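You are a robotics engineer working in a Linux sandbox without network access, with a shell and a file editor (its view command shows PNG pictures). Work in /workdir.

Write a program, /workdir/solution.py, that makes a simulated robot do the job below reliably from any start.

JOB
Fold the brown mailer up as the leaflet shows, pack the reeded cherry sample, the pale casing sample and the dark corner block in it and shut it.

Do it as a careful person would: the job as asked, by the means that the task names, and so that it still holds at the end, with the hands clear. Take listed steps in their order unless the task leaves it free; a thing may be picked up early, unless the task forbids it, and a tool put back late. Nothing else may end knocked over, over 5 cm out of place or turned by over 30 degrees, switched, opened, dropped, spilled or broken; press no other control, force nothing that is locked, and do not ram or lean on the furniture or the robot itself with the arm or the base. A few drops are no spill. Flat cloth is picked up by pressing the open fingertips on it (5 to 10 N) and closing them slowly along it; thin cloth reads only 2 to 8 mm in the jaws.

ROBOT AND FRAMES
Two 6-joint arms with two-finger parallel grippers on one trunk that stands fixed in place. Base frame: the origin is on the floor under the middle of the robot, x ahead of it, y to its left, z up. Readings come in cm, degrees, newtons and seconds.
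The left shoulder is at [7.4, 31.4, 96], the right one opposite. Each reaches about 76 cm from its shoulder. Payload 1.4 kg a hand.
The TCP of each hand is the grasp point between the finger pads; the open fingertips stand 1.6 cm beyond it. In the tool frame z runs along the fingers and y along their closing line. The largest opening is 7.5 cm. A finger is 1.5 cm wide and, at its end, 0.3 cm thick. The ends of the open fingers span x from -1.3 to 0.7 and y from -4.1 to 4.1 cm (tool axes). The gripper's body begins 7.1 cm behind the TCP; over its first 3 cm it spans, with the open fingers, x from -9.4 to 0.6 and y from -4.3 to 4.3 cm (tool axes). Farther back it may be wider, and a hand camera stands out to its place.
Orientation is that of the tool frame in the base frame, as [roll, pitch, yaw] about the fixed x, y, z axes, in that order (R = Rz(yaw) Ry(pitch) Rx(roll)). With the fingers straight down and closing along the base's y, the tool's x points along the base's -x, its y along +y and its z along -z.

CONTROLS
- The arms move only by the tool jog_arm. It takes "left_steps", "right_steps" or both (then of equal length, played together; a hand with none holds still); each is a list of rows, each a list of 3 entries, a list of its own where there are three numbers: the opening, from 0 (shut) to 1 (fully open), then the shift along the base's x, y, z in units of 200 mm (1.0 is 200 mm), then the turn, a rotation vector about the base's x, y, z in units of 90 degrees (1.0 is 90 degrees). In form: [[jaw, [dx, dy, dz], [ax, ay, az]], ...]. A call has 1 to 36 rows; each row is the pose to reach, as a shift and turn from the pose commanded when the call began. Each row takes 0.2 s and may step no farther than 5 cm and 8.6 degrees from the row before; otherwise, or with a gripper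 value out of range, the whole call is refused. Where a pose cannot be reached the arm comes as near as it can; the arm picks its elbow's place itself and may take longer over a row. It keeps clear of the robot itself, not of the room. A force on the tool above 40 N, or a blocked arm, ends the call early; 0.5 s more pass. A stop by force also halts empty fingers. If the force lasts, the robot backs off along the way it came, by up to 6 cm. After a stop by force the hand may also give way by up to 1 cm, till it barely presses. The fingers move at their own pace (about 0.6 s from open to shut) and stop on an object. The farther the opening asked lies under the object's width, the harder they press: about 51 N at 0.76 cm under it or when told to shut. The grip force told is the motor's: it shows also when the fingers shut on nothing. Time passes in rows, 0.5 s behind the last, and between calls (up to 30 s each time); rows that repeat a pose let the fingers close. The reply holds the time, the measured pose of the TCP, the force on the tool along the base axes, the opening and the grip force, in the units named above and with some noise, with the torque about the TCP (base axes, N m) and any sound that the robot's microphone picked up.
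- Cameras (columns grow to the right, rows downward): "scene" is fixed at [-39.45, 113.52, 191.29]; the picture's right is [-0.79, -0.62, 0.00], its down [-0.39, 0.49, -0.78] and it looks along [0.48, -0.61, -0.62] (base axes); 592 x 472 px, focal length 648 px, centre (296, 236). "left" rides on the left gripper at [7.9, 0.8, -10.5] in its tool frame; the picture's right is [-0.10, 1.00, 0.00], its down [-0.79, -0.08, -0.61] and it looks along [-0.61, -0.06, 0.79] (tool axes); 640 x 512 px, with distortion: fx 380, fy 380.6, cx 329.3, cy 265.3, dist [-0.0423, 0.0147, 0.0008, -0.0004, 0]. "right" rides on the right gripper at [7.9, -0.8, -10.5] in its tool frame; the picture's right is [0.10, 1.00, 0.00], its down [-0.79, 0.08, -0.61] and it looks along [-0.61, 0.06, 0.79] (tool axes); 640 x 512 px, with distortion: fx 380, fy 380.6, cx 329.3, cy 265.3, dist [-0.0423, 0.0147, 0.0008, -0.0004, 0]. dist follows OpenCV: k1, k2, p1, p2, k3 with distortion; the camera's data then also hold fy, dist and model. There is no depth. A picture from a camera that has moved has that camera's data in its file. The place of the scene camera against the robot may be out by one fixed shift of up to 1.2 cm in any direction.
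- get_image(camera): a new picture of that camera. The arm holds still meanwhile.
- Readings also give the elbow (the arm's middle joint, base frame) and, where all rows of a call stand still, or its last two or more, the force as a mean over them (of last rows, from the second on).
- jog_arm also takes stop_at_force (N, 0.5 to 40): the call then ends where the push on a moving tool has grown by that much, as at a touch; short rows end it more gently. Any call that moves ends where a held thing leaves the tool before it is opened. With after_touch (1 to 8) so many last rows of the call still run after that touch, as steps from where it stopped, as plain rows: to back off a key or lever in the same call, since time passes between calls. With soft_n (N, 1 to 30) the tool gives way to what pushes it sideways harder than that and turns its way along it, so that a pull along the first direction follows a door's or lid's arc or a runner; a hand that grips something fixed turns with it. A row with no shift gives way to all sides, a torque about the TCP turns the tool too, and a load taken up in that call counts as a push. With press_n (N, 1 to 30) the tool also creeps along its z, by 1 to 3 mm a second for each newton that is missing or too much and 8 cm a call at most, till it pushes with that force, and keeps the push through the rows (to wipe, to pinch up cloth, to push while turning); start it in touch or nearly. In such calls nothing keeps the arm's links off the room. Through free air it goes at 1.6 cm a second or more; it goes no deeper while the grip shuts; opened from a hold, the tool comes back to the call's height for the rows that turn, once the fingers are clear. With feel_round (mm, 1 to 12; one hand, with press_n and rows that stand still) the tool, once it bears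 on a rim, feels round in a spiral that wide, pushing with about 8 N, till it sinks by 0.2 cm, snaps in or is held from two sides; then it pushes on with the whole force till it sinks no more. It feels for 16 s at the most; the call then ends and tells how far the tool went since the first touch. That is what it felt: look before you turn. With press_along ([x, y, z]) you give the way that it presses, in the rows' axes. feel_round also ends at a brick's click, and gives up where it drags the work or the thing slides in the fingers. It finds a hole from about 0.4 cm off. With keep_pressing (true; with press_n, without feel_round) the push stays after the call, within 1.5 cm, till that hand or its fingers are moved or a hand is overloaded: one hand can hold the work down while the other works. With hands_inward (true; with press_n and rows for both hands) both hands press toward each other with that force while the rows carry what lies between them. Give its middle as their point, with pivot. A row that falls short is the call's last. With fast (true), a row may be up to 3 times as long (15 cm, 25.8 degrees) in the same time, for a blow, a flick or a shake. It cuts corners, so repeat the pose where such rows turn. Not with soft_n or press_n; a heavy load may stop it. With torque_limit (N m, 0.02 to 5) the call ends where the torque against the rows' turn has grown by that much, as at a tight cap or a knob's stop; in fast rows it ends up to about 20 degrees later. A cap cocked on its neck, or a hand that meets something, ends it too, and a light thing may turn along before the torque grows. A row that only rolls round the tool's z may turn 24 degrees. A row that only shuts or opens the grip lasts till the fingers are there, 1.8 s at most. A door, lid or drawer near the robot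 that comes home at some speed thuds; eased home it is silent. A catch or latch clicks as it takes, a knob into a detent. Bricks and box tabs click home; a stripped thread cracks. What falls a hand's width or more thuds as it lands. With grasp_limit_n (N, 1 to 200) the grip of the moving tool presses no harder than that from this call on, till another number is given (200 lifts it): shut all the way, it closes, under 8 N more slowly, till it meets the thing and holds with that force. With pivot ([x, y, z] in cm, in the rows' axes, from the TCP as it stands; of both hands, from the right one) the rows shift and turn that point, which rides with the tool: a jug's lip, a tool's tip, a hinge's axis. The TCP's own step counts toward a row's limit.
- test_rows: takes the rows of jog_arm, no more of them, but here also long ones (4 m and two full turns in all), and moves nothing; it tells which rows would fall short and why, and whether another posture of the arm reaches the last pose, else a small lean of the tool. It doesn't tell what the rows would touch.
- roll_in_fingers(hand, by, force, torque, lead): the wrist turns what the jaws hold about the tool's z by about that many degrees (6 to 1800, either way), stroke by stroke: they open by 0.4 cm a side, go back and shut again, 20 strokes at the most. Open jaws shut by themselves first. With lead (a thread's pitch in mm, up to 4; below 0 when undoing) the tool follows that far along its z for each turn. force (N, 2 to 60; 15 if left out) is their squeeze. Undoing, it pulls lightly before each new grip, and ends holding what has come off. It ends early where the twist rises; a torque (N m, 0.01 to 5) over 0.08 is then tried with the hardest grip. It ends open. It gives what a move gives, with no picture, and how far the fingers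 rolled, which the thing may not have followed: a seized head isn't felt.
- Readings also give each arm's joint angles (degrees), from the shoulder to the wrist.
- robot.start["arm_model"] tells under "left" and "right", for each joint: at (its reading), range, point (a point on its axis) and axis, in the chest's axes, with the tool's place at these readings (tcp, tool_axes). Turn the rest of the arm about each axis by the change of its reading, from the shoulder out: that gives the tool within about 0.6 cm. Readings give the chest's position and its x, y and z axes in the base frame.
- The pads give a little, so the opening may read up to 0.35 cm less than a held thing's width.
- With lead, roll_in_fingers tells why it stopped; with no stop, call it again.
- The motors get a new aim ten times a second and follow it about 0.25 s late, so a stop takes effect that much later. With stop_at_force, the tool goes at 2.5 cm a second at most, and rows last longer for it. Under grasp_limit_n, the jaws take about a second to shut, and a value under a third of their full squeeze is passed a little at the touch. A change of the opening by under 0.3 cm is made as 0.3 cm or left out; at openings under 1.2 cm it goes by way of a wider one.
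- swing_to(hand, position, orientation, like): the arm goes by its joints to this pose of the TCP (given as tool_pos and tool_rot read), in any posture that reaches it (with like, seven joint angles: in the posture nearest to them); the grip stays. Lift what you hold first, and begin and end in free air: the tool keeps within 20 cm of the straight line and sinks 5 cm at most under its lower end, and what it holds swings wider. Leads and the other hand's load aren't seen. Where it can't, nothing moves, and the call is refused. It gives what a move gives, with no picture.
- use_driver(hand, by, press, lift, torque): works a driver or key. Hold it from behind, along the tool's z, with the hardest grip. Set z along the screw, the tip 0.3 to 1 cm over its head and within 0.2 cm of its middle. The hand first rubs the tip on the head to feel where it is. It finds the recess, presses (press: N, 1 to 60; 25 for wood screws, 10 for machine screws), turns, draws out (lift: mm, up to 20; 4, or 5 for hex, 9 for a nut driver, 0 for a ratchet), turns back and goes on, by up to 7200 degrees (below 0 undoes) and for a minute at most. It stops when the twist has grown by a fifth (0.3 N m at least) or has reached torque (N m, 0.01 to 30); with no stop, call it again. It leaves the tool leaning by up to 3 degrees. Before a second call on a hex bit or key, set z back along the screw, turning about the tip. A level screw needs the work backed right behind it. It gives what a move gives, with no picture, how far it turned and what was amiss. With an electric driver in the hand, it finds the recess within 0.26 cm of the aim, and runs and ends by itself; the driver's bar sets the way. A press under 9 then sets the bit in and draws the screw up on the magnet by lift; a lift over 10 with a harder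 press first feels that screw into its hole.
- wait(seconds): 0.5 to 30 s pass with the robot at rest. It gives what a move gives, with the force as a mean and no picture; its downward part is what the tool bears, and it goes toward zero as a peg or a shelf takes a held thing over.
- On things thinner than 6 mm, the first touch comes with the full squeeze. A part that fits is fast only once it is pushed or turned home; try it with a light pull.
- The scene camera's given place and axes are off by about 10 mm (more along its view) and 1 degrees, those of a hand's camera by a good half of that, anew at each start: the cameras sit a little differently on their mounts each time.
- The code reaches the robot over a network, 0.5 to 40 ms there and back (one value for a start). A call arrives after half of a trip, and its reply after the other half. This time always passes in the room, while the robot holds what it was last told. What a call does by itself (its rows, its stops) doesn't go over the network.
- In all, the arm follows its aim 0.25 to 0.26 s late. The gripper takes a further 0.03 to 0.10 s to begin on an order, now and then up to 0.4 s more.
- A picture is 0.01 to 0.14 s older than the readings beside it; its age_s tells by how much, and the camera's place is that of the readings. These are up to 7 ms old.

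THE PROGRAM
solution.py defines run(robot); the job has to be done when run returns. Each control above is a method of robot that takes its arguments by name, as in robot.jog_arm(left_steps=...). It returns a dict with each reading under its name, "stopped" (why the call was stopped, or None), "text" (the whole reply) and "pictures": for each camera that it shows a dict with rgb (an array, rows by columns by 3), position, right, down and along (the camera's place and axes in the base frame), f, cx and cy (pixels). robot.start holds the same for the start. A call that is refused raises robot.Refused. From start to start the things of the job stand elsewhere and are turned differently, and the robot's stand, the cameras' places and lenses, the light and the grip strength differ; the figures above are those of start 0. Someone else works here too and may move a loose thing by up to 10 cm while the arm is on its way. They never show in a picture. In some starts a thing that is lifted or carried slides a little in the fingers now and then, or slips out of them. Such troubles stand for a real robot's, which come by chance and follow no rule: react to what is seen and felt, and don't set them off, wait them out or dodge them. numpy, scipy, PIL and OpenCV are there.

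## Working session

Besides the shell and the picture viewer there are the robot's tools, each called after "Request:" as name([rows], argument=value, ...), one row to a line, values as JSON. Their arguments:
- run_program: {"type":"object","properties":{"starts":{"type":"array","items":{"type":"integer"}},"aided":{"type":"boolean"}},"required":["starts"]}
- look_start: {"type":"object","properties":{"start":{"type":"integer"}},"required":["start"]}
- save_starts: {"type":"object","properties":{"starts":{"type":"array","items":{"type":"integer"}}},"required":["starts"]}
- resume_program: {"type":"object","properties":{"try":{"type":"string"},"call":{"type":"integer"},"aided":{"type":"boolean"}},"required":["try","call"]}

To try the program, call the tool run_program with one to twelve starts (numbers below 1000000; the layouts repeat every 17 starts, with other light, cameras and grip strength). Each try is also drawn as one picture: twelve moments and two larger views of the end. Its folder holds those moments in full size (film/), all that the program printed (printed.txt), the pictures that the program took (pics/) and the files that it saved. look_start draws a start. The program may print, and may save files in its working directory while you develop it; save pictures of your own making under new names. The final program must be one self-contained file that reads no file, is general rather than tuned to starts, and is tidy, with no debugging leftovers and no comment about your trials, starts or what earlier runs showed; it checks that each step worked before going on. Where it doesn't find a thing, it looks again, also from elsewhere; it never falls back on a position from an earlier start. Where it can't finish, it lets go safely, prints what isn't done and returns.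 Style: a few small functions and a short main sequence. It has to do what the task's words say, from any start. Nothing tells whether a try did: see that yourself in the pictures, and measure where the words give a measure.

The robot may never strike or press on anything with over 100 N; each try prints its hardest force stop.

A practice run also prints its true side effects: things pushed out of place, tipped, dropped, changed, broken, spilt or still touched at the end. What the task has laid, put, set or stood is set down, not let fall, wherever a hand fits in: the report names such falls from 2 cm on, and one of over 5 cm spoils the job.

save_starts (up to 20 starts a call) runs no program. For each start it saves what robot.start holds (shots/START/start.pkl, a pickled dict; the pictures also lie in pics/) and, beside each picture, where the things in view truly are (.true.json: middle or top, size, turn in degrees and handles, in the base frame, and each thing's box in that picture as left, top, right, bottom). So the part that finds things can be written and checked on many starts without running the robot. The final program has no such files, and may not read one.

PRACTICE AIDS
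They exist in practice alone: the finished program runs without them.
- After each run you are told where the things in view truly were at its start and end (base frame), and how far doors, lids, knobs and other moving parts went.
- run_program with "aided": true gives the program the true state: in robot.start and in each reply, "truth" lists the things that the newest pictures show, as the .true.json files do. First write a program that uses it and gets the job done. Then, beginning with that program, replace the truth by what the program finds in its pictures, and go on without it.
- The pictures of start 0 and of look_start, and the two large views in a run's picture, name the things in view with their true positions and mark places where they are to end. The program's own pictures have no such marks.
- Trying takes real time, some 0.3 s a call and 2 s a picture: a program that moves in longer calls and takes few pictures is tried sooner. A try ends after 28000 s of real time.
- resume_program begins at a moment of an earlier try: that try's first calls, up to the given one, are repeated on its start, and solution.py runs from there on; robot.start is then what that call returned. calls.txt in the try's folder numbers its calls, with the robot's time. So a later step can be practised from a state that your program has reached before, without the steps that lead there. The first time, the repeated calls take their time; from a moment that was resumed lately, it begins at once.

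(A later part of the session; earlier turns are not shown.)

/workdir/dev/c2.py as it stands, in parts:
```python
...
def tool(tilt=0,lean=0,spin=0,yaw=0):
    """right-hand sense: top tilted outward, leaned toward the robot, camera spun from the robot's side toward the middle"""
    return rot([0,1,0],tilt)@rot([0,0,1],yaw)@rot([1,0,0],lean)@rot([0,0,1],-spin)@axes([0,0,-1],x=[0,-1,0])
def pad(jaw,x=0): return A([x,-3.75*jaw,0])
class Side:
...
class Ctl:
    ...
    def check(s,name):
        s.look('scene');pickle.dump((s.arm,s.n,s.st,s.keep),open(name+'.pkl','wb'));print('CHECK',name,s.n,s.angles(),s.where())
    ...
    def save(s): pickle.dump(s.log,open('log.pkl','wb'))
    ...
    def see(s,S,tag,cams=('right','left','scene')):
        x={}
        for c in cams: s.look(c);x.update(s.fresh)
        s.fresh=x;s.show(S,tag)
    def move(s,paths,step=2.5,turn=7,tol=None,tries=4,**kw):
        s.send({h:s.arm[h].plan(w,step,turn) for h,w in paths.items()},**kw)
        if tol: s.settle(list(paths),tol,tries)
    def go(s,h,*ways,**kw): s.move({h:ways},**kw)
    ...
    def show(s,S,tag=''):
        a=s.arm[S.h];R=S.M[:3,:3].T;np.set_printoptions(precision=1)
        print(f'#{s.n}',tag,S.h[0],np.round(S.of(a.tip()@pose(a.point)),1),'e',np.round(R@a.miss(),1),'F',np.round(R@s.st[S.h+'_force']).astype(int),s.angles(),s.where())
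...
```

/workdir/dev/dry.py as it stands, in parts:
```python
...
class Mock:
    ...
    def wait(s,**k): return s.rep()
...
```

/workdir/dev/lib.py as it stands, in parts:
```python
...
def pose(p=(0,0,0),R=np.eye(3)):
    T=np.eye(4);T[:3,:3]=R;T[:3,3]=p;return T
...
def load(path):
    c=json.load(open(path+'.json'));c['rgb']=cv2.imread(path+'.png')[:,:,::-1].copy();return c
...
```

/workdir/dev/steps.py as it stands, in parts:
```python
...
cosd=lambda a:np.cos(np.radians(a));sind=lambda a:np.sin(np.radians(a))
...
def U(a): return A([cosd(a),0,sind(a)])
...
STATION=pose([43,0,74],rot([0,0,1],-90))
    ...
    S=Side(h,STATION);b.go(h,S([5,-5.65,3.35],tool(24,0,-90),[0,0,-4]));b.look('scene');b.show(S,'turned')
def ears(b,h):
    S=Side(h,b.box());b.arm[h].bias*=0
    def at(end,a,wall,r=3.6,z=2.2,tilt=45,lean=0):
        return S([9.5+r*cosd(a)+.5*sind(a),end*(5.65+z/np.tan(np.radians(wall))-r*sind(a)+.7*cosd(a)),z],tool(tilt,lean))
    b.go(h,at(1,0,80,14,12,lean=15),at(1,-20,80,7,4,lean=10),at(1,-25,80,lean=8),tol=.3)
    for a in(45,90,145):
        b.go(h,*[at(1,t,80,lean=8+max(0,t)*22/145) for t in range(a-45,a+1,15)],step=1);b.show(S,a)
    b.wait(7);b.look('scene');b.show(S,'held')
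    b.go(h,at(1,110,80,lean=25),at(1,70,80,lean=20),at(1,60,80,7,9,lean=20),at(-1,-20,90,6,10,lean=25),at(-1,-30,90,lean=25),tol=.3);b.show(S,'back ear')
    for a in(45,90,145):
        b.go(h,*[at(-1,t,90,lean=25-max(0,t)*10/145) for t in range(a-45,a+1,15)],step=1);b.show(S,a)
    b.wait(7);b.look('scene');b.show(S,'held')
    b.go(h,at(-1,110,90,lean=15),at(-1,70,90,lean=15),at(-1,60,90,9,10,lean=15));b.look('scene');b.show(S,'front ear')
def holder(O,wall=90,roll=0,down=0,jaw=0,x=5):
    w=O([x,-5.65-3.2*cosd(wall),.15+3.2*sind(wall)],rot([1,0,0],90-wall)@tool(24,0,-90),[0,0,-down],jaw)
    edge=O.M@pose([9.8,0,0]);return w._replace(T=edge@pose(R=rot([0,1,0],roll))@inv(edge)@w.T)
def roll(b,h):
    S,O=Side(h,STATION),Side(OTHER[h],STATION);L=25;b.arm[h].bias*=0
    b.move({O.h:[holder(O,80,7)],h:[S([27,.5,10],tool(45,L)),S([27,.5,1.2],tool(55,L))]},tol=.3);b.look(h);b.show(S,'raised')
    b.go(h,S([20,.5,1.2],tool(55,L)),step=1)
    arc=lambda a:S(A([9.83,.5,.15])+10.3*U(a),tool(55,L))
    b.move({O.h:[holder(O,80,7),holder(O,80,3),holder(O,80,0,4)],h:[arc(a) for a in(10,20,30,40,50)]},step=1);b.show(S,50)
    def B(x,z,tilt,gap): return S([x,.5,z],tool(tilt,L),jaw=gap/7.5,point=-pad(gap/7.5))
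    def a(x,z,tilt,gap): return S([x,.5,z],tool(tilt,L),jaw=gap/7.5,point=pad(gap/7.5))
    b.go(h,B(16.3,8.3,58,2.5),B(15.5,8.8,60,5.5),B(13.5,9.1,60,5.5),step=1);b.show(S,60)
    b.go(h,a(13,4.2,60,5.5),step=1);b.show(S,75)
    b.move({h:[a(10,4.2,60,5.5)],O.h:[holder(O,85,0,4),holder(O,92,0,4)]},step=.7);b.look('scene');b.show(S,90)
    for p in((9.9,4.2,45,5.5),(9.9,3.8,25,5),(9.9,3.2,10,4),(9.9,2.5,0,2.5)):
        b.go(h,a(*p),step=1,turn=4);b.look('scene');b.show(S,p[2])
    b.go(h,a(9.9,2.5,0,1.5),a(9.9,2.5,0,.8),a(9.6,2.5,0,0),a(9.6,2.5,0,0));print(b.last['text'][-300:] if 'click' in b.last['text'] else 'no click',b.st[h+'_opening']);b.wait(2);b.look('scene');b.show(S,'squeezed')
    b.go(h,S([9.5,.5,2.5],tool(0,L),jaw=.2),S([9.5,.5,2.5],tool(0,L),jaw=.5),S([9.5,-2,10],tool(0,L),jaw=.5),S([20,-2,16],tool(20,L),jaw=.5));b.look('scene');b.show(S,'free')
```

View /workdir/tmp/m.png

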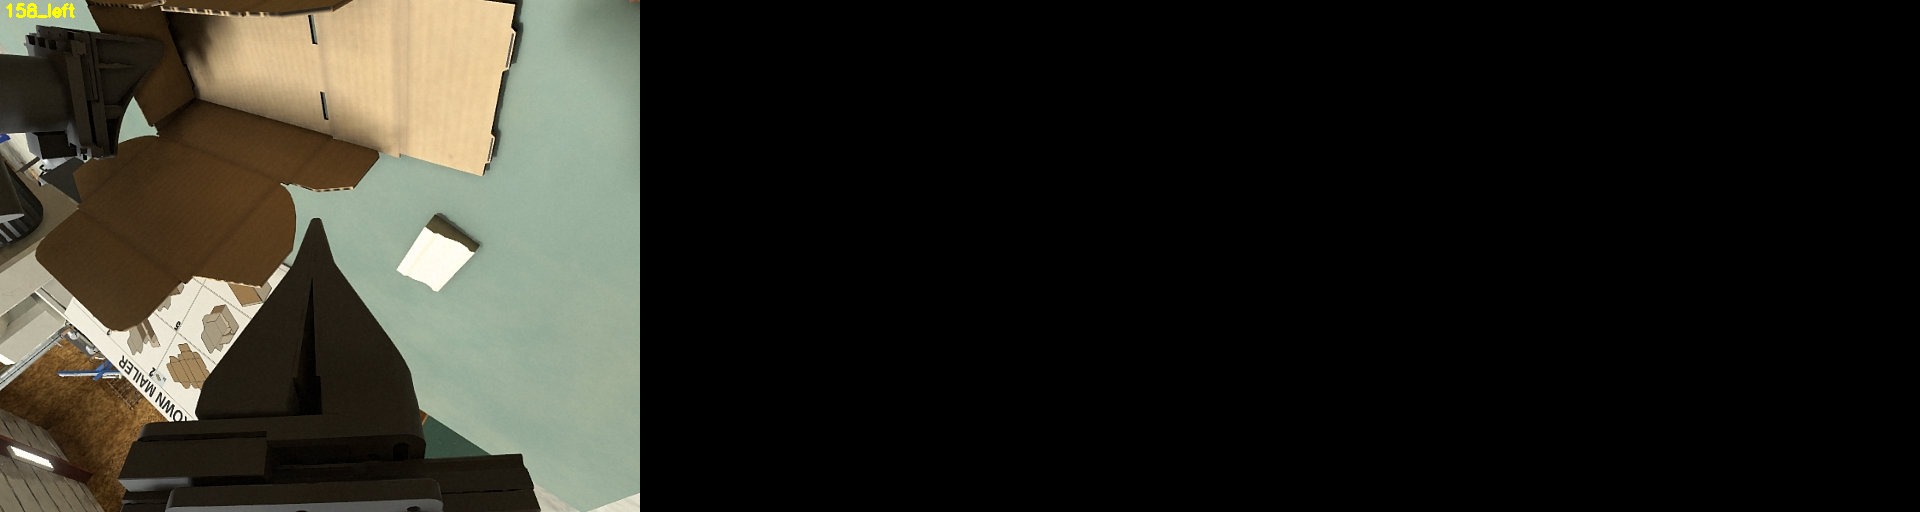

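```bash
cd /workdir; cat > tmp/ang.py <<'E'
import pickle,sys,numpy as np
L=pickle.load(open(f'/workdir/runs/{sys.argv[1]}/log.pkl','rb'));side=sys.argv[2] if len(sys.argv)>2 else 'right'
last=None
for l in L:
    t={x['name'].replace('brown mailer ',''):x.get('now') for x in l['truth'] or []}
    v=[t.get(k) for k in(side+' outer wall',side+' wall top',side+' inner wall','back wall','front wall',side+' back ear',side+' front ear')]
    if v[1] is None or v[2] is None or v[0] is None or v[1]<3: continue
    a=np.radians(np.cumsum(v[:3]));tip=np.array([9.83+np.cos(a)@[6.29,.7,6.43],.15+np.sin(a)@[6.29,.7,6.43]])
    if last is None or np.abs(np.array(v[:3])-last).max()>.4: print(l['n'],v,tip.round(2),l['st'][side+'_opening'],np.round(l['st'][side+'_force']))
    last=np.array(v[:3])
E
for r in 039 040 041 042; do echo $r; python tmp/ang.py ${r}_start16; done
```

```text
039
85 [45.6, 6.8, 5.6, 73.9, 84.0, 81.7, 80.3] [18.07 10.65] 0.0 [ 3. -2. -3.]
88 [89.2, 5.2, 4.2, 73.7, 84.4, 89.2, 89.4] [ 8.9 13.5] 5.47 [ 0. -1.  2.]
89 [90.5, 26.6, 11.7, 73.6, 91.4, 92.1, 90.1] [ 5.43 12.07] 5.44 [-3. -7.  3.]
91 [90.5, 27.5, 11.7, 73.6, 91.4, 92.2, 90.1] [ 5.34 12.01] 5.44 [-3. -7.  3.]
92 [90.4, 64.5, 27.7, 74.0, 91.5, 99.7, 90.0] [2.73 6.45] 5.17 [-3. -3.  4.]
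95 [90.4, 51.1, 75.9, 73.8, 91.5, 94.9, 90.0] [4.13 2.97] 4.49 [-4. -3.  4.]
98 [90.4, 41.5, 100.7, 74.1, 91.5, 92.7, 90.0] [5.41 1.85] 3.47 [-0. -1.  3.]
99 [90.4, 40.6, 103.0, 74.2, 91.5, 92.5, 90.0] [5.55 1.77] 3.47 [-6. -5. 13.]
102 [90.2, 48.3, 121.6, 74.9, 91.4, 89.6, 89.7] [8.18 0.57] 1.33 [ 0.  0. 10.]
105 [89.3, 39.7, 109.3, 75.4, 91.2, 89.3, 89.5] [6.09 1.51] 3.09 [-3. -5. 11.]
106 [90.5, 52.7, 124.9, 76.3, 91.3, 90.0, 90.0] [9.   0.43] 0.88 [2. 1. 6.]
109 [89.5, 38.1, 114.0, 76.7, 91.2, 89.4, 89.5] [6.4  1.34] 3.03 [-3. -4.  8.]
040
115 [86.7, 31.4, 69.4, 75.3, 91.1, 88.5, 89.4] [3.49 6.21] 5.34 [-4. -2.  3.]
116 [89.7, 41.7, 115.7, 75.6, 91.1, 89.4, 89.5] [6.9  1.04] 2.75 [ 2. -0.  5.]
118 [90.5, 54.4, 124.6, 76.4, 91.2, 90.0, 89.9] [9.15 0.41] 0.82 [2. 1. 3.]
121 [90.4, 57.7, 121.8, 81.1, 91.2, 89.9, 89.9] [9.18 0.38] 0.82 [ 1. -0.  5.]
123 [90.5, 56.8, 122.7, 81.2, 91.3, 89.9, 89.9] [9.19 0.39] 0.82 [-1. -1.  2.]
147 [90.4, 58.0, 121.6, 81.5, 90.9, 89.9, 89.9] [9.19 0.38] 0.82 [ 3.  2. 10.]
148 [90.4, 58.7, 120.9, 81.6, 91.0, 89.9, 89.9] [9.19 0.37] 0.82 [ 2.  2. 11.]
041
120 [90.5, 54.6, 124.5, 76.4, 91.2, 90.0, 89.9] [9.16 0.41] 0.82 [1. 1. 4.]
121 [90.4, 57.7, 121.8, 81.1, 91.2, 89.9, 89.9] [9.18 0.38] 0.82 [1. 0. 5.]
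123 [90.4, 58.5, 121.0, 81.4, 91.2, 89.9, 89.9] [9.18 0.37] 0.82 [1. 1. 6.]
125 [90.4, 58.9, 120.6, 81.5, 91.2, 89.9, 89.9] [9.17 0.37] 0.82 [-0. -0.  5.]
127 [90.4, 59.5, 120.0, 81.6, 91.2, 90.0, 89.9] [9.17 0.36] 0.88 [-4. -3.  7.]
128 [90.4, 60.0, 119.6, 81.6, 91.2, 90.0, 89.9] [9.18 0.36] 0.88 [-4. -3.  8.]
132 [90.4, 61.1, 118.5, 81.6, 91.1, 90.0, 89.9] [9.17 0.34] 0.88 [-4. -2. 19.]
134 [90.3, 62.2, 117.5, 81.8, 91.2, 89.9, 89.8] [9.18 0.33] 0.92 [ 0.  1. 16.]
042
120 [90.5, 54.6, 124.5, 76.4, 91.2, 90.0, 89.9] [9.16 0.41] 0.82 [1. 1. 4.]
121 [90.4, 57.4, 122.1, 81.0, 91.2, 90.0, 89.9] [9.18 0.38] 0.82 [1. 0. 5.]
129 [90.4, 59.4, 120.1, 81.3, 91.0, 90.0, 89.9] [9.17 0.36] 0.88 [-6. -3.  8.]
130 [90.4, 60.3, 119.3, 81.5, 91.0, 90.0, 89.9] [9.18 0.35] 0.99 [-3. -2.  8.]
150 [90.3, 63.3, 116.4, 89.7, 81.7, 89.8, 89.9] [9.17 0.32] 1.12 [-1. -1. 17.]
153 [90.4, 63.7, 116.0, 89.9, 81.7, 90.0, 90.0] [9.17 0.32] 1.16 [ 1.  1. 19.]
160 [90.3, 62.7, 117.1, 89.5, 81.7, 89.8, 89.8] [9.18 0.33] 0.85 [2. 2. 0.]
161 [52.4, 32.9, 71.4, None, 53.9, 81.7, 71.3] [7.82 8.37] 3.71 [ 0. -1. -2.]
```

```bash
cd /workdir; cat >> dev/steps.py <<'E'
def clamped(S,y=.6,z=.6,jaw=0,down=0,tilt=0): return S([9.5,y,z],tool(tilt,40),[0,0,-down],jaw,A([.54,0,0]))
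def clamp(b,h):
    S,O=Side(h,STATION),Side(OTHER[h],STATION);b.arm[h].bias*=0
    b.move({O.h:[holder(O,91,0,4)],h:[S([16,-1,12],tool(15,35),jaw=.6),S([10,.9,9],tool(0,40),jaw=.6)]})
    b.go(h,clamped(S,.9,2.2,.6),tol=.15);b.see(S,'over',(h,'scene'))
    b.go(h,clamped(S,.9,2.2,.25),clamped(S,.9,2.2,.12),*[clamped(S,.9,2.2,0)]*5,grasp_limit_n=10);b.see(S,f"light {b.st[h+'_opening']}",(h,'scene'))
    for y,z,f in((.8,1.6,6),(.7,1.1,10),(.6,.7,14),(.6,.7,18)):
        b.go(h,clamped(S,y,z,0,f),step=.2);b.see(S,f,('scene',))
E
cat > solution.py <<'E'
import sys; sys.path.insert(0,'/workdir/dev')
from steps import *
def run(robot):
    b=Ctl(robot,resume='039_start16/ear2');h='right';o='left'
    O=Side('left',STATION);S=Side('right',STATION)
    try:
        clamp(b,h)
        b.go(h,clamped(S,.6,.7,0,18),clamped(S,.6,.7,0,18),clamped(S,.6,.7,0,10),grasp_limit_n=200);b.see(S,f"hard {b.st[h+'_opening']}",(h,'scene'))
        b.go(o,holder(O,91),holder(O,91,jaw=.3),holder(O,91,jaw=.6),O([10,-5.65,11],tool(24,0,-90),jaw=.6),O([22,-3,14],tool(40,10)));b.see(S,'released')
        b.wait(10);b.check('clamp')
    except Trouble as e: print('TROUBLE',e)
    b.save()
E
cat dev/dry.py; python dev/dry.py 039_start16/ear2 | tail -20
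```

```text
"""dry run of solution.py against a mock that just follows commands (checks reach only). usage: dry.py run/name"""
import sys,os; sys.path.insert(0,'/workdir/dev'); sys.path.insert(0,'/workdir'); os.chdir('/workdir/tmp')
from c2 import *
import glob
ck=sys.argv[1];arm,n,st,keep=pickle.load(open('/workdir/runs/'+ck+'.pkl','rb'))
L=pickle.load(open('/workdir/runs/'+ck.split('/')[0]+'/log.pkl','rb'));tr={}
for e in L:
    if e['n']<=n:
        for t in e['truth'] or []: tr[t['name']]=t
class Mock:
    def __init__(s): s.T={h:arm[h].sent for h in H};s.q={h:arm[h].q for h in H};s.start=s.rep()
    def rep(s):
        r=dict(st,text='',stopped=None,truth=list(tr.values()),pictures={c:None for c in('left','right','scene')})
        for h in H:
            s.q[h]=ik(h,s.T[h],s.q[h])[0];r[h+'_tool_pos']=s.T[h][:3,3];r[h+'_tool_rot']=Ro.from_matrix(s.T[h][:3,:3]).as_euler('xyz',True);r[h+'_joint angles']=np.insert(s.q[h],2,0)
        return r
    def jog_arm(s,**k):
        for h in H:
            if h+'_steps' in k:
                c=s.T[h]
                for j,d,w in k[h+'_steps']:
                    s.T[h]=pose(c[:3,3]+A(d)*20,Ro.from_rotvec(np.radians(A(w)*90)).as_matrix()@c[:3,:3]);s.q[h]=ik(h,s.T[h],s.q[h])[0]
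        return s.rep()
    def wait(s,**k): return s.rep()
    get_image=wait
Ctl.show=lambda *a:None;Ctl.check=lambda *a:None;Ctl.dry=True
import solution;solution.run(Mock());print('dry done')
dry done
```

Request:
resume_program(try="039_start16", call=79, aided=true)

```text
start 16: the program ran to its end; ended at 216 s after 24 calls; force stops 0; side effects: sample box is still touched; sample box right front ear is still touched; sample box right back ear is still touched; sample box right side is still touched; picture: runs/043_start16/film.png
truly, at the start (base frame, cm): brown mailer middle [41.6, -4.5, 74.1], turned -86.0 degrees; reeded cherry sample middle [33.2, 26.8, 74.9], turned 104.0 degrees; brown mailer inside top [42.0, -4.5, 74.3], turned -86.0 degrees; pale casing sample middle [57.8, 17.8, 74.9], turned -105.0 degrees; dark corner block middle [48.6, -40.5, 74.9], turned -137.0 degrees; brown mailer right front ear middle [33.8, -17.1, 74.1], turned to -0.0 degrees (shut 90.0, open 0.0); brown mailer right outer wall middle [42.5, -17.5, 74.1], turned to -0.0 degrees (shut 90.0, open 0.0); brown mailer right wall top middle [42.8, -20.9, 74.1], turned to 0.0 degrees (shut 90.0, open 0.0); brown mailer right inner wall middle [43.1, -24.4, 74.1], turned to 0.0 degrees (shut 90.0, open 0.0); brown mailer front wall middle [32.8, -5.2, 74.1], turned to 0.0 degrees (shut 90.0, open 0.0); brown mailer right back ear middle [51.1, -15.8, 74.1], turned to 0.0 degrees (shut 90.0, open 0.0); brown mailer left front ear middle [32.0, 6.8, 74.1], turned to -0.0 degrees (shut 90.0, open 0.0); brown mailer left inner wall middle [40.1, 15.4, 74.1], turned to 0.0 degrees (shut 90.0, open 0.0); brown mailer left wall top middle [40.3, 11.9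, 74.1], turned to 0.0 degrees (shut 90.0, open 0.0); brown mailer left outer wall middle [40.6, 8.5, 74.1], turned to -0.0 degrees (shut 90.0, open 0.0); brown mailer back wall middle [50.4, -3.8, 74.1], turned to -0.0 degrees (shut 90.0, open 0.0)
truly, at the end (base frame, cm): brown mailer middle [43.0, -0.3, 74.1], turned -89.0 degrees; reeded cherry sample middle [32.8, 28.1, 74.9], turned 114.0 degrees; brown mailer inside top [43.4, -0.3, 74.3], turned -89.0 degrees; pale casing sample middle [57.6, 20.7, 74.9], turned -109.0 degrees; dark corner block middle [48.6, -40.5, 74.9], turned -137.0 degrees; brown mailer right front ear middle [40.1, -10.0, 77.1], turned to 88.6 degrees (shut 90.0, open 0.0); brown mailer right back ear middle [46.2, -9.8, 77.1], turned to 88.6 degrees (shut 90.0, open 0.0); brown mailer right outer wall middle [43.2, -13.3, 74.2], turned to 0.3 degrees (shut 90.0, open 0.0); brown mailer right wall top middle [43.3, -16.8, 74.2], turned to -0.0 degrees (shut 90.0, open 0.0); brown mailer right inner wall middle [43.4, -20.3, 74.2], turned to -0.0 degrees (shut 90.0, open 0.0); brown mailer front wall middle [37.4, -0.5, 77.3], turned to 91.0 degrees (shut 90.0, open 0.0); brown mailer back wall middle [48.5, -0.2, 77.3], turned to 92.4 degrees (shut 90.0, open 0.0); brown mailer right lid wing middle [48.3, -11.3, 86.0], turned to 1.1 degrees (shut 90.0, open 0.0); brown mailer lid middle [48.1, -0.2, 85.9], turned to 0.4 degrees (shut 90.0, open 0.0); brown mailer left lid wing middle [47.9, 10.8, 86.0], turned to 0.1 degrees (shut 90.0, open 0.0); brown mailer left inner wall middle [42.6, 19.6, 74.2], turned to -0.0 degrees (shut 90.0, open 0.0)
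truly, parts that move: brown mailer right front ear turns from 90 (shut) to 0 (open) degrees: -0 at the start, -0 to 92.1 on the way, 88.6 at the end; brown mailer right outer wall turns from 90 (shut) to 0 (open) degrees: -0 at the start, -0 to 0.5 on the way, 0.3 at the end; brown mailer right wall top turns from 90 (shut) to 0 (open) degrees: 0 at the start, 0 to 0 on the way, -0 at the end; brown mailer right inner wall turns from 90 (shut) to 0 (open) degrees: 0 at the start, 0 to 0 on the way, -0 at the end; brown mailer front wall turns from 90 (shut) to 0 (open) degrees: 0 at the start, 0 to 91.1 on the way, 91 at the end; brown mailer right back ear turns from 90 (shut) to 0 (open) degrees: 0 at the start, 0 to 138.1 on the way, 88.6 at the end; brown mailer left front ear turns from 90 (shut) to 0 (open) degrees: -0 at the start, -0 to 0.1 on the way, 0.1 at the end; brown mailer left inner wall turns from 90 (shut) to 0 (open) degrees: 0 at the start, 0 to 0 on the way, -0 at the end
#83 over r [9.5 0.8 2.1] e [ 0.  -0.1 -0.1] F [ 1 -1  3] bw=74 fw=91 rbe=82 rfe=71 box[43.0, -0.3, 74.2] y-89 t0
#86 light 0.27 r [9.6 0.7 2. ] e [ 0.1 -0.2 -0.2] F [ 2 -2  1] bw=74 fw=91 rbe=91 rfe=91 box[43.0, -0.4, 74.1] y-89 t0
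#88 6 r [9.7 0.7 1.8] e [ 0.2 -0.1  0.1] F [ 1 -1 10] bw=74 fw=91 rbe=91 rfe=91 box[43.0, -0.4, 74.1] y-89 t0
#90 10 r [9.5 0.5 1.5] e [-0.  -0.2  0.4] F [ 2 -4 16] bw=75 fw=91 rbe=92 rfe=92 box[43.0, -0.3, 74.1] y-89 t0
#92 14 r [ 9.9 -0.5 -0.2] e [ 0.3 -1.1 -0.9] F [-2  0 15] bw=92 fw=91 rbe=89 rfe=88 box[43.0, -0.3, 74.1] y-89 t0
#94 18 r [ 9.9 -0.5 -0.2] e [ 0.3 -1.1 -1. ] F [-1  1 14] bw=92 fw=91 rbe=89 rfe=88 box[43.0, -0.3, 74.1] y-89 t0
#97 hard 0.2 r [ 9.9 -0.2  0. ] e [ 0.4 -0.8 -0.7] F [ 0 -1 10] bw=92 fw=91 rbe=89 rfe=89 box[43.0, -0.3, 74.1] y-89 t0
#101 released r [ 9.9 -0.2  0. ] e [ 0.4 -0.8 -0.7] F [0 0 8] bw=92 fw=91 rbe=89 rfe=89 box[43.0, -0.3, 74.1] y-89 t0
CHECK clamp 103 bw=92 fw=91 rbe=89 rfe=89 box[43.0, -0.3, 74.1] y-89 t0
```

```bash
cd /workdir
ls runs/043_start16/pics | grep png | tr '\n' ' '; python dev/mont.py 43 3 1 all
```

```text
108_scene.png 111_right.png 112_scene.png 114_right.png 115_scene.png 117_scene.png 119_scene.png 121_scene.png 123_scene.png 125_right.png 126_scene.png 128_right.png 129_left.png 130_scene.png 132_scene.png 12
```

```bash
cd /workdir; python dev/mont.py 43 3 1 111 114 125 129 130 f11
```

```text
6
```

View /workdir/tmp/m.png

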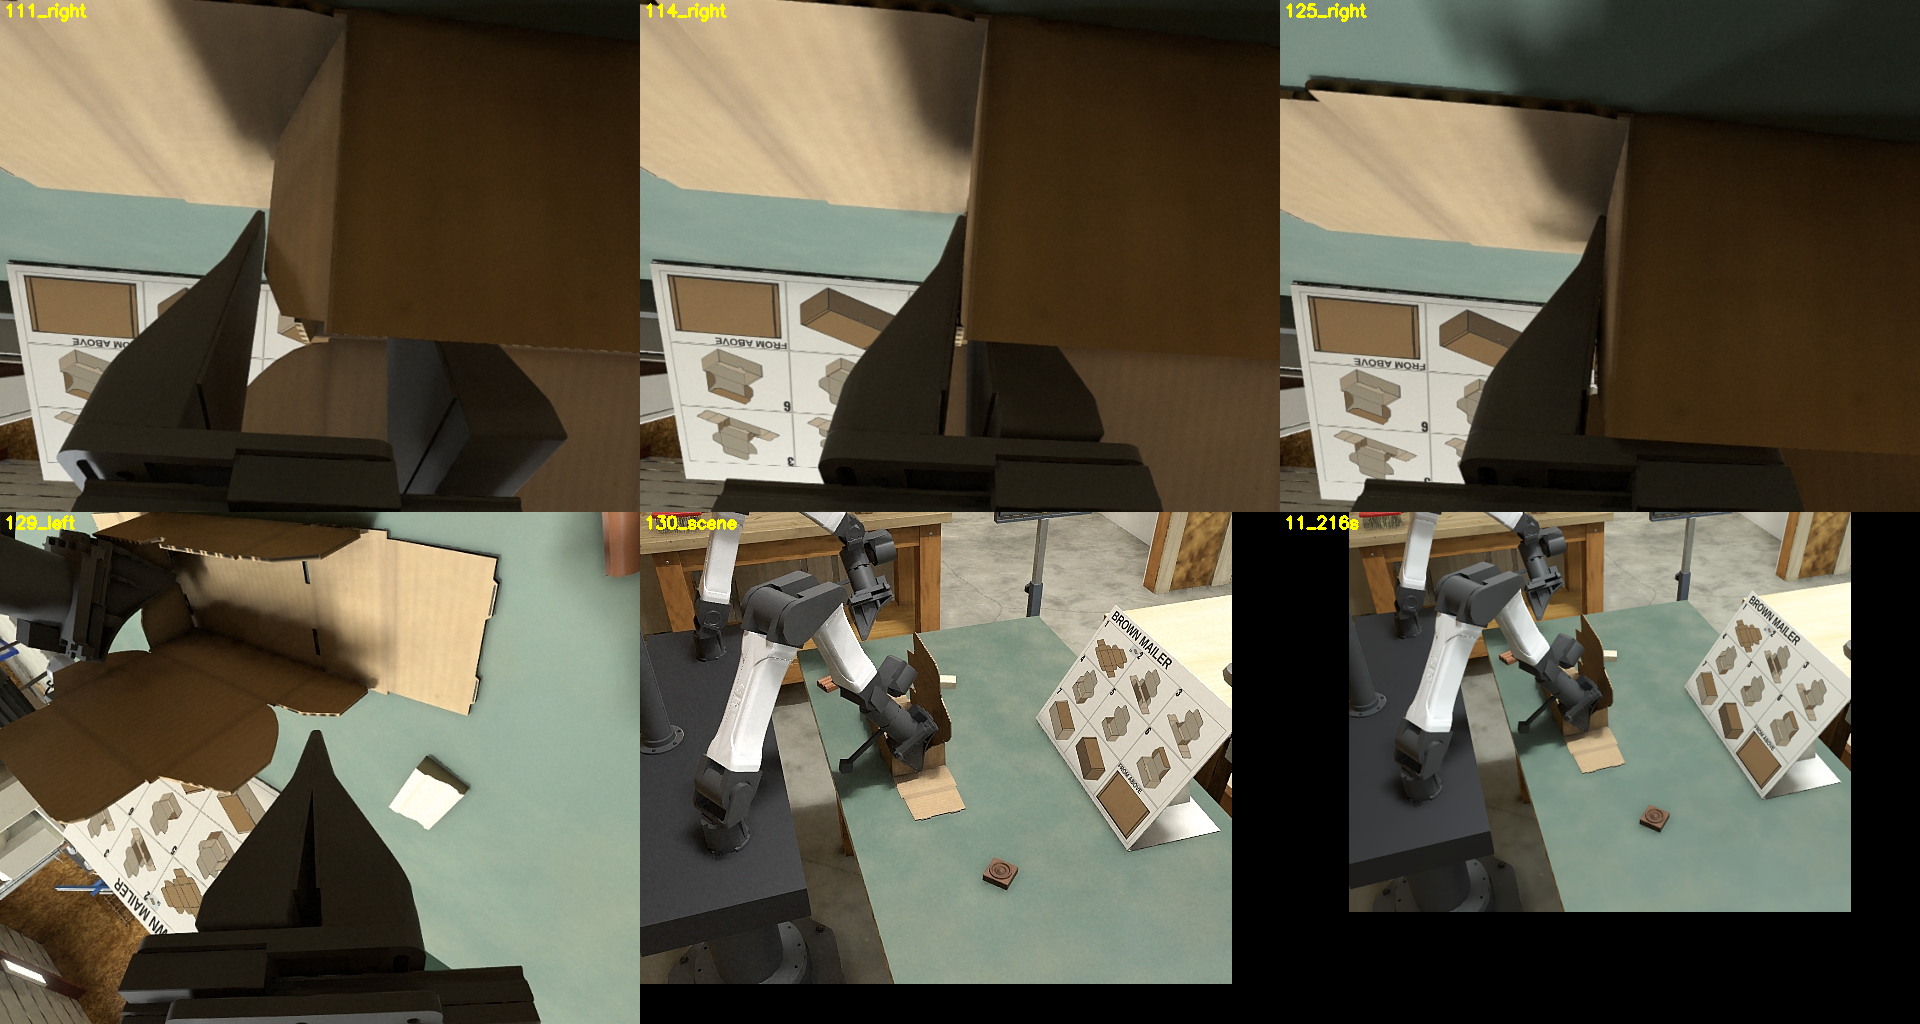

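```bash
cd /workdir; cat runs/039_start16/solution.py; head -12 runs/039_start16/printed.txt; cat runs/040_start16/solution.py | sed -n 3,30p
```

```text
import sys; sys.path.insert(0,'/workdir/dev')
from steps import *
def run(robot):
    b=Ctl(robot,resume='035_start16/ears');h='right';L=25
    O=Side('left',STATION);S=Side('right',STATION)
    see=lambda t:b.see(S,t,('left','scene'))
    def at(end,a,wall,r=3.6,z=2.2,tilt=45,lean=0,f=0):
        return S([9.5+r*cosd(a)+.5*sind(a),end*(5.65+z/np.tan(np.radians(wall))-r*sind(a)+.7*cosd(a)),z],tool(tilt,lean),[-f*sind(a),-f*end*cosd(a),0])
    def a(x,z,tilt,gap,f=0): return S([x,.5,z],tool(tilt,L),[0,0,-f],jaw=gap/7.5,point=pad(gap/7.5))
    def B(x,z,tilt,gap): return S([x,.5,z],tool(tilt,L),jaw=gap/7.5,point=-pad(gap/7.5))
    try:
        b.go(h,S([15,3.5,2.4],tool(45,15)),*[at(1,t,85,r=3.2,lean=15+(t-70)/5,f=2.5) for t in range(70,161,15)],step=1);b.wait(8);see('ear')
        b.go(h,at(1,110,80,r=3,lean=25),at(1,70,80,r=3,lean=20),at(1,60,80,9,9,lean=20));see('rest');b.check('ear2')
        b.move({O.h:[holder(O,85,7)],h:[S([27,.5,10],tool(45,L)),S([27,.5,1.2],tool(55,L))]},tol=.3)
        b.go(h,S([20,.5,1.2],tool(55,L)),step=1)
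        arc=lambda a:S(A([9.83,.5,.15])+10.3*U(a),tool(55,L))
        b.move({O.h:[holder(O,85,7),holder(O,85,3),holder(O,85,0,4)],h:[arc(a) for a in(10,20,30,40,50)]},step=1);see(50)
        b.go(h,B(16.3,8.3,58,2.5),B(15.5,8.8,60,5.5),B(13.5,9.1,60,5.5),a(13,4.2,60,5.5),step=1)
        b.move({h:[a(10,4.2,60,5.5)],O.h:[holder(O,85,0,4),holder(O,92,0,4)]},step=.7);see(90)
        b.go(h,a(9.7,4.2,45,5.5),a(9.7,3.8,25,5),step=1,turn=4);see(25)
        b.go(h,a(9.7,2.8,10,4.5,2),step=1,turn=4);see(10)
        b.go(h,a(9.7,1.8,0,3.5,4),step=1,turn=4);see(0)
        for i in range(2):
            b.go(h,a(9.9,1.8,0,2.5,6),a(9.9,1.8,0,1.5,6),a(9.9,1.8,0,.8,6),a(9.6,1.8,0,0,4),a(9.6,1.8,0,0,4));print(b.last['text'][-300:] if 'click' in b.last['text'] else 'no click',b.st[h+'_opening']);see('squeezed')
            b.go(h,a(9.9,1.8,0,3,4))
        b.go(h,S([9.5,.5,2.5],tool(0,L),jaw=.6),S([9.5,-2,10],tool(0,L),jaw=.6),S([20,-2,16],tool(20,L),jaw=.5));b.see(S,'free');b.check('x')
    except Trouble as e: print('TROUBLE',e)
    b.save()
#75 ear r [7.7 4.3 1.5] e [ 1.1  0.3 -0.7] F [ 2 -1  1] bw=77 fw=90 rbe=138 rfe=71 rlw=4 box[42.9, -0.1, 74.2] y-88 t0
#78 rest r [14.4 -0.2  8.7] e [-0.1  0.  -0.3] F [-1  3 -3] bw=74 fw=90 rbe=82 rfe=71 box[42.9, -0.1, 74.2] y-88 t0
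CHECK ear2 79 bw=74 fw=90 rbe=82 rfe=71 box[42.9, -0.1, 74.2] y-88 t0
#87 50 r [16.8  0.5  7.4] e [ 0.3  0.  -0.7] F [ 2  3 -3] bw=74 fw=84 rbe=82 rfe=80 riw=6 row=46 rwt=7 box[43.3, -0.8, 74.3] y-90 t1
#91 90 r [11.   0.9  3.8] e [ 0.9  0.5 -0.4] F [ 7 -3  3] bw=74 fw=91 rbe=92 rfe=90 riw=12 row=90 rwt=28 box[43.4, 0.1, 74.2] y-88 t0
#94 25 r [9.6 1.3 4.5] e [-0.   0.8  0.7] F [ 3 -3  4] bw=74 fw=92 rbe=100 rfe=90 riw=28 row=90 rwt=64 box[43.4, 0.1, 74.1] y-88 t0
#97 10 r [9.6 1.3 3.4] e [-0.1  0.8  0.6] F [ 3 -4  4] bw=74 fw=92 rbe=95 rfe=90 riw=76 row=90 rwt=51 box[43.4, 0.1, 74.1] y-88 t0
  left tool 98 3
#101 0 r [9.6 1.3 3.1] e [-0.1  0.8  1.3] F [ 5 -6 13] bw=74 fw=92 rbe=92 rfe=90 riw=103 row=90 rwt=40 box[43.4, 0.1, 74.1] y-88 t0
no click 1.33
#104 squeezed r [9.  1.4 3.1] e [-0.6  0.9  1.3] F [ 0  0 10] bw=75 fw=91 rbe=90 rfe=90 riw=122 row=90 rwt=49 box[43.4, 0.1, 74.1] y-88 t0
no click 0.88
def run(robot):
    b=Ctl(robot,resume='039_start16/x');h='right';L=25
    O=Side('left',STATION);S=Side('right',STATION)
    def see(t): b.see(S,f"{t} {b.st[h+'_opening']} {'CLICK' if 'click' in b.last['text'] else ''}",('left',))
    def a(x,z,tilt,gap,f=0): return S([x,.5,z],tool(tilt,L),[0,0,-f],jaw=gap/7.5,point=pad(gap/7.5))
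    def c(gap,f=4): return S([9.4,.5,1.8],tool(0,L),[0,0,-f],jaw=gap/7.5)
    try:
        b.go(h,a(19,7,45,5.5),a(16,5,45,5.5),a(13,4.2,45,5.5),a(9.7,4.2,45,5.5),step=1)
        b.go(h,a(9.7,3.8,25,5),a(9.7,2.8,10,4.5,2),a(9.7,1.8,0,3.5,4),a(9.7,1.8,0,2.5,4),step=1,turn=4);see(0)
        b.go(h,c(1.5),c(.8),c(0),c(0));see('first');b.check('sq')
        b.wait(20);see('creep')
        for g in(1.6,2.2,3):
            for i in range(2):
                for k in range(3):b.go(h,c(g),c(g),c(0),c(0))
                see(g)
        b.go(h,c(0,20),c(0,20));b.wait(5);see('down');b.go(h,c(0))
        b.go(h,S([9.5,.5,2.5],tool(0,L),jaw=.6),S([9.5,-2,10],tool(0,L),jaw=.6),S([20,-2,16],tool(20,L),jaw=.5));b.see(S,'free');b.check('x')
    except Trouble as e: print('TROUBLE',e)
    b.save()
```

```bash
cd /workdir; python - <<'E'
s=open('dev/steps.py').read()
a=s.index('def ears(b,h):');z=s.index('def holder(')
s=s[:a]+'''def ears(b,h,back=78):
    S=Side(h,STATION);b.arm[h].bias*=0
    def at(end,a,r=3.3,z=2.4,lean=None,f=0):
        wall=back if end>0 else 90
        if lean is None: lean=8+max(0,a)*22/145 if end>0 else 25-max(0,a)*10/145
        return S([9.5+r*cosd(a)+.5*sind(a),end*(5.65+z/np.tan(np.radians(wall))-r*sind(a)+.7*cosd(a)),z],tool(45,lean),[-f*sind(a),-f*end*cosd(a),0])
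    b.go(h,at(1,0,14,12,15),at(1,-20,7,4,10),at(1,-28),tol=.3)
    for end in(1,-1):
        b.go(h,*[at(end,t,f=min(2.5,t/30)) for t in range(0,151,15)],step=1);b.wait(7);b.see(S,'held',(OTHER[h],'scene'))
        b.go(h,at(end,110),at(end,70),at(end,60,8,9))
        if end>0: b.go(h,at(-1,-20,6,10),at(-1,-32),tol=.3)
    b.see(S,'ears')
'''+s[z:]
a=s.index('def roll(b,h):');z=s.index('def clamped(')
s=s[:a]+'''def rolled(O,w,by):
    edge=O.M@pose([9.8,0,0]);return w._replace(T=edge@pose(R=rot([0,1,0],by))@inv(edge)@w.T,push=w.push*0)
def roll(b,h,grip,L=30):
    S,O=Side(h,STATION),Side(OTHER[h],STATION);b.arm[h].bias*=0
    see=lambda t:b.see(S,f"{t} {b.st[h+'_opening']} {'CLICK' if 'click' in b.last['text'] else ''}",(O.h,'scene'))
    def a(x,z,tilt,gap,f=0): return S([x,.5,z],tool(tilt,L),[0,0,-f],jaw=gap/7.5,point=pad(gap/7.5))
    def B(x,z,tilt,gap): return S([x,.5,z],tool(tilt,L),jaw=gap/7.5,point=-pad(gap/7.5))
    def c(gap,f=4): return S([9.4,.5,1.8],tool(0,L),[0,0,-f],jaw=gap/7.5)
    b.move({O.h:[rolled(O,grip,8)],h:[S([27,.5,10],tool(45,25)),S([27,.5,1.2],tool(55,25))]},tol=.3);see('raised')
    b.go(h,S([20,.5,1.2],tool(55,25)),step=1)
    arc=lambda a:S(A([9.83,.5,.15])+10.3*U(a),tool(55,25))
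    b.move({O.h:[rolled(O,grip,8),rolled(O,grip,4),grip],h:[arc(a) for a in(10,20,30,40,50)]},step=1);see(50)
    b.go(h,B(16.3,8.3,58,2.5),B(15.5,8.8,60,5.5),B(13.5,9.1,60,5.5),a(13,4.2,60,5.5),a(10,4.2,60,5.5),step=1);see(90);b.check('up')
    b.go(h,a(9.7,4.2,45,5.5),a(9.7,3.8,25,5),step=1,turn=4);see(25)
    b.go(h,a(9.7,2.8,10,4.5,2),step=1,turn=4);see(10)
    b.go(h,a(9.7,1.8,0,3.5,4),step=1,turn=4);see(0)
    b.go(h,a(9.7,1.8,0,2.5,4));see(2.5)
    b.go(h,c(1.5));see(1.5);b.go(h,c(.8),c(0),c(0));see('shut')
'''+s[z:]
open('dev/steps.py','w').write(s)
E
cat > solution.py <<'E'
import sys; sys.path.insert(0,'/workdir/dev')
from steps import *
def run(robot):
    b=Ctl(robot,resume='043_start16/clamp');h='left';o='right'
    S=Side('left',STATION);O=Side('right',STATION)
    try:
        ears(b,h,90);b.check('ears')
        roll(b,h,clamped(O,.6,.7,0,10));b.check('roll')
        b.go(h,S([9.4,.5,1.8],tool(0,30),jaw=.4));b.wait(2);b.see(S,'open')
    except Trouble as e: print('TROUBLE',e)
    b.save()
E
python dev/dry.py 043_start16/clamp | tail -20
```

```text
dry done
```

Request:
resume_program(try="043_start16", call=103, aided=true)

```text
start 16: the program ran to its end; ended at 271 s after 53 calls; force stops 0; side effects: sample box right front ear is still touched; sample box right back ear is still touched; sample box left back ear is still touched; sample box left inner is still touched; picture: runs/044_start16/film.png
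truly, at the start (base frame, cm): brown mailer middle [41.6, -4.5, 74.1], turned -86.0 degrees; reeded cherry sample middle [33.2, 26.8, 74.9], turned 104.0 degrees; brown mailer inside top [42.0, -4.5, 74.3], turned -86.0 degrees; pale casing sample middle [57.8, 17.8, 74.9], turned -105.0 degrees; dark corner block middle [48.6, -40.5, 74.9], turned -137.0 degrees; brown mailer right front ear middle [33.8, -17.1, 74.1], turned to -0.0 degrees (shut 90.0, open 0.0); brown mailer right outer wall middle [42.5, -17.5, 74.1], turned to -0.0 degrees (shut 90.0, open 0.0); brown mailer right wall top middle [42.8, -20.9, 74.1], turned to 0.0 degrees (shut 90.0, open 0.0); brown mailer right inner wall middle [43.1, -24.4, 74.1], turned to 0.0 degrees (shut 90.0, open 0.0); brown mailer front wall middle [32.8, -5.2, 74.1], turned to 0.0 degrees (shut 90.0, open 0.0); brown mailer right back ear middle [51.1, -15.8, 74.1], turned to 0.0 degrees (shut 90.0, open 0.0); brown mailer left front ear middle [32.0, 6.8, 74.1], turned to -0.0 degrees (shut 90.0, open 0.0); brown mailer left inner wall middle [40.1, 15.4, 74.1], turned to 0.0 degrees (shut 90.0, open 0.0); brown mailer left wall top middle [40.3, 11.9, 74.1], turned to 0.0 degrees (shut 90.0, open 0.0); brown mailer left outer wall middle [40.6, 8.5, 74.1], turned to -0.0 degrees (shut 90.0, open 0.0); brown mailer back wall middle [50.4, -3.8, 74.1], turned to -0.0 degrees (shut 90.0, open 0.0)
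truly, at the end (base frame, cm): brown mailer middle [43.5, -0.2, 74.2], turned -91.0 degrees; reeded cherry sample middle [32.8, 28.1, 74.9], turned 114.0 degrees; pale casing sample middle [57.6, 20.7, 74.9], turned -109.0 degrees; dark corner block middle [48.6, -40.5, 74.9], turned -137.0 degrees; brown mailer left front ear middle [40.6, 9.3, 77.2], turned to 91.6 degrees (shut 90.0, open 0.0); brown mailer right front ear middle [40.2, -9.6, 77.1], turned to 89.2 degrees (shut 90.0, open 0.0); brown mailer right back ear middle [46.3, -9.7, 77.1], turned to 89.5 degrees (shut 90.0, open 0.0); brown mailer right outer wall middle [43.2, -13.2, 74.2], turned to 0.9 degrees (shut 90.0, open 0.0); brown mailer left back ear middle [46.8, 9.3, 77.1], turned to 88.0 degrees (shut 90.0, open 0.0); brown mailer left inner wall middle [43.8, 12.9, 76.2], turned to 37.1 degrees (shut 90.0, open 0.0); brown mailer left outer wall middle [43.8, 12.8, 74.2], turned to -0.9 degrees (shut 90.0, open 0.0); brown mailer right wall top middle [43.1, -16.6, 74.2], turned to 1.2 degrees (shut 90.0, open 0.0); brown mailer left wall top middle [43.9, 15.8, 74.5], turned to 115.7 degrees (shut 90.0, open 0.0); brown mailer front wall middle [37.9, 0.0, 77.3], turned to 90.4 degrees (shut 90.0, open 0.0); brown mailer right inner wall middle [43.1, -20.1, 74.4], turned to 0.9 degrees (shut 90.0, open 0.0); brown mailer back wall middle [49.1, -0.3, 77.4], turned to 91.9 degrees (shut 90.0, open 0.0)
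truly, parts that move: brown mailer right front ear turns from 90 (shut) to 0 (open) degrees: -0 at the start, -0 to 92.1 on the way, 89.2 at the end; brown mailer right outer wall turns from 90 (shut) to 0 (open) degrees: -0 at the start, -0 to 6.1 on the way, 0.9 at the end; brown mailer right wall top turns from 90 (shut) to 0 (open) degrees: 0 at the start, 0 to 1.2 on the way, 1.2 at the end; brown mailer right inner wall turns from 90 (shut) to 0 (open) degrees: 0 at the start, 0 to 1 on the way, 0.9 at the end; brown mailer front wall turns from 90 (shut) to 0 (open) degrees: 0 at the start, 0 to 91.1 on the way, 90.4 at the end; brown mailer right back ear turns from 90 (shut) to 0 (open) degrees: 0 at the start, 0 to 91.9 on the way, 89.5 at the end; brown mailer left front ear turns from 90 (shut) to 0 (open) degrees: -0 at the start, -0 to 155 on the way, 91.6 at the end; brown mailer left inner wall turns from 90 (shut) to 0 (open) degrees: 0 at the start, 0 to 55.5 on the way, 37.1 at the end
#108 held l [8.1 4.3 2.1] e [ 1.2  0.9 -0.3] F [5 0 1] bw=92 fw=91 lbe=115 llw=6 rbe=89 rfe=89 box[43.3, -0.6, 74.2] y-90 t0
#114 held l [ 6.9 -3.8  2.4] e [-0.  -0.4  0. ] F [ 2  2 -1] bw=92 fw=91 lbe=67 lfe=155 rbe=89 rfe=89 box[43.1, -0.7, 74.1] y-89 t0
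#118 ears l [14.   0.7  8.8] e [ 0.  -0.2 -0.2] F [-2  1 -3] bw=92 fw=91 lbe=67 lfe=92 rbe=89 rfe=89 box[43.1, -0.7, 74.1] y-89 t0
CHECK ears 119 fw=91 lbe=67 lfe=92 rbe=89 rfe=89 box[43.1, -0.7, 74.1] y-89 t0
#124 raised 0.0  l [27.   0.6  1.2] e [-0.   0.1 -0. ] F [-1 -1  3] bw=92 fw=91 rbe=89 rfe=89 row=6 box[43.5, -0.1, 75.9] y-89 t8
#128 50 0.0  l [17.   0.4  7.6] e [ 0.6 -0.1 -0.4] F [ 3  3 -2] lbe=67 lfe=92 liw=11 lwt=72 rbe=89 rfe=89 row=2 box[43.1, -0.1, 74.4] y-89 t2
#131 90 5.54  l [11.7  1.6  4. ] e [ 1.7  1.1 -0.2] F [ 9 -2  3] lbe=67 lfe=92 liw=8 lwt=126 rbe=91 rfe=90 box[43.5, -0.8, 74.1] y-91 t0
CHECK up 132 lbe=67 lfe=92 liw=8 lwt=126 rbe=91 rfe=90 box[43.5, -0.8, 74.1] y-91 t0
#135 25 5.0  l [11.1  1.7  4.1] e [1.4 1.2 0.3] F [ 4 -2  3] lbe=73 lfe=92 liw=8 lwt=130 rbe=91 rfe=91 box[43.6, -0.9, 74.1] y-92 t0
#138 10 4.59  l [9.9 0.9 2.9] e [0.2 0.4 0. ] F [ 2 -1  2] fw=91 lbe=89 lfe=92 liw=7 lwt=148 rbe=91 rfe=91 box[43.6, -0.9, 74.1] y-92 t0
#141 0 3.47  l [9.6 0.6 1.7] e [-0.1  0.1 -0.1] F [ 3 -1  4] fw=91 lbe=103 lfe=102 liw=8 lwt=158 rbe=91 rfe=91 box[43.6, -0.9, 74.1] y-92 t0
#144 2.5 2.48  l [9.8 0.4 1.7] e [ 0.1 -0.1 -0.1] F [-3  2  2] fw=91 lbe=104 lfe=103 liw=10 lwt=157 rbe=91 rfe=91 box[43.6, -0.9, 74.1] y-92 t0
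#147 1.5 1.67  l [8.5 0.4 1.9] e [-0.9 -0.1  0.1] F [-6  2  4] fw=91 lbe=102 lfe=101 liw=11 low=-2 lwt=156 rbe=91 rfe=91 box[43.6, -0.8, 74.2] y-92 t1
#150 shut 0.2  l [9.  0.3 2.1] e [-0.4 -0.2  0.3] F [-2  1  1] fw=90 lbe=92 lfe=92 liw=55 low=-3 lwt=115 rbe=90 rfe=90 box[43.5, -0.5, 74.3] y-91 t1
CHECK roll 151 fw=90 lbe=92 lfe=92 liw=56 low=-3 lwt=115 rbe=90 rfe=90 box[43.5, -0.5, 74.3] y-91 t1
#156 open l [8.3 0.5 2.2] e [-1.1 -0.   0.4] F [-1 -2  3] bw=92 fw=90 lbe=88 lfe=92 liw=37 lwt=116 rbe=90 rfe=89 box[43.5, -0.2, 74.2] y-91 t0
```

```bash
cd /workdir
python - <<'E'
s=open('dev/steps.py').read()
a=s.index('def ears(b,h,');z=s.index('def holder(')
s=s[:a]+'''def ears(b,h,back=78):
    S=Side(h,STATION);arm=b.arm[h];arm.bias*=0
    def at(end,a,r=3.6,z=2.4,lean=None,f=0):
        wall=back if end>0 else 90
        if lean is None: lean=8+max(0,a)*32/150 if end>0 else 25-max(0,a)*10/145
        return S([9.5+r*cosd(a)+.5*sind(a),end*(5.65+z/np.tan(np.radians(wall))-r*sind(a)+.6*cosd(a)),z],tool(45,lean),[-f*sind(a),-f*end*cosd(a),0])
    b.go(h,at(1,0,14,12,15),at(1,-20,7,4,10),at(1,-28),tol=.3)
    for end in(1,-1):
        for ts in((0,15,30,45,60,75),(90,105,120),(135,150)):
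            b.go(h,*[at(end,t,f=min(2,t/30)) for t in ts],step=1,tol=.3);b.show(S,ts[-1])
        b.wait(7);b.see(S,'held',(OTHER[h],'scene'));arm.bias*=0
        b.go(h,at(end,120),at(end,90),at(end,70),at(end,60,8,9))
        if end>0: b.go(h,at(-1,-20,6,10),at(-1,-32),tol=.3)
    b.see(S,'ears')
'''+s[z:]
open('dev/steps.py','w').write(s)
E
python dev/dry.py 043_start16/clamp | tail -20
```

```text
dry done
```

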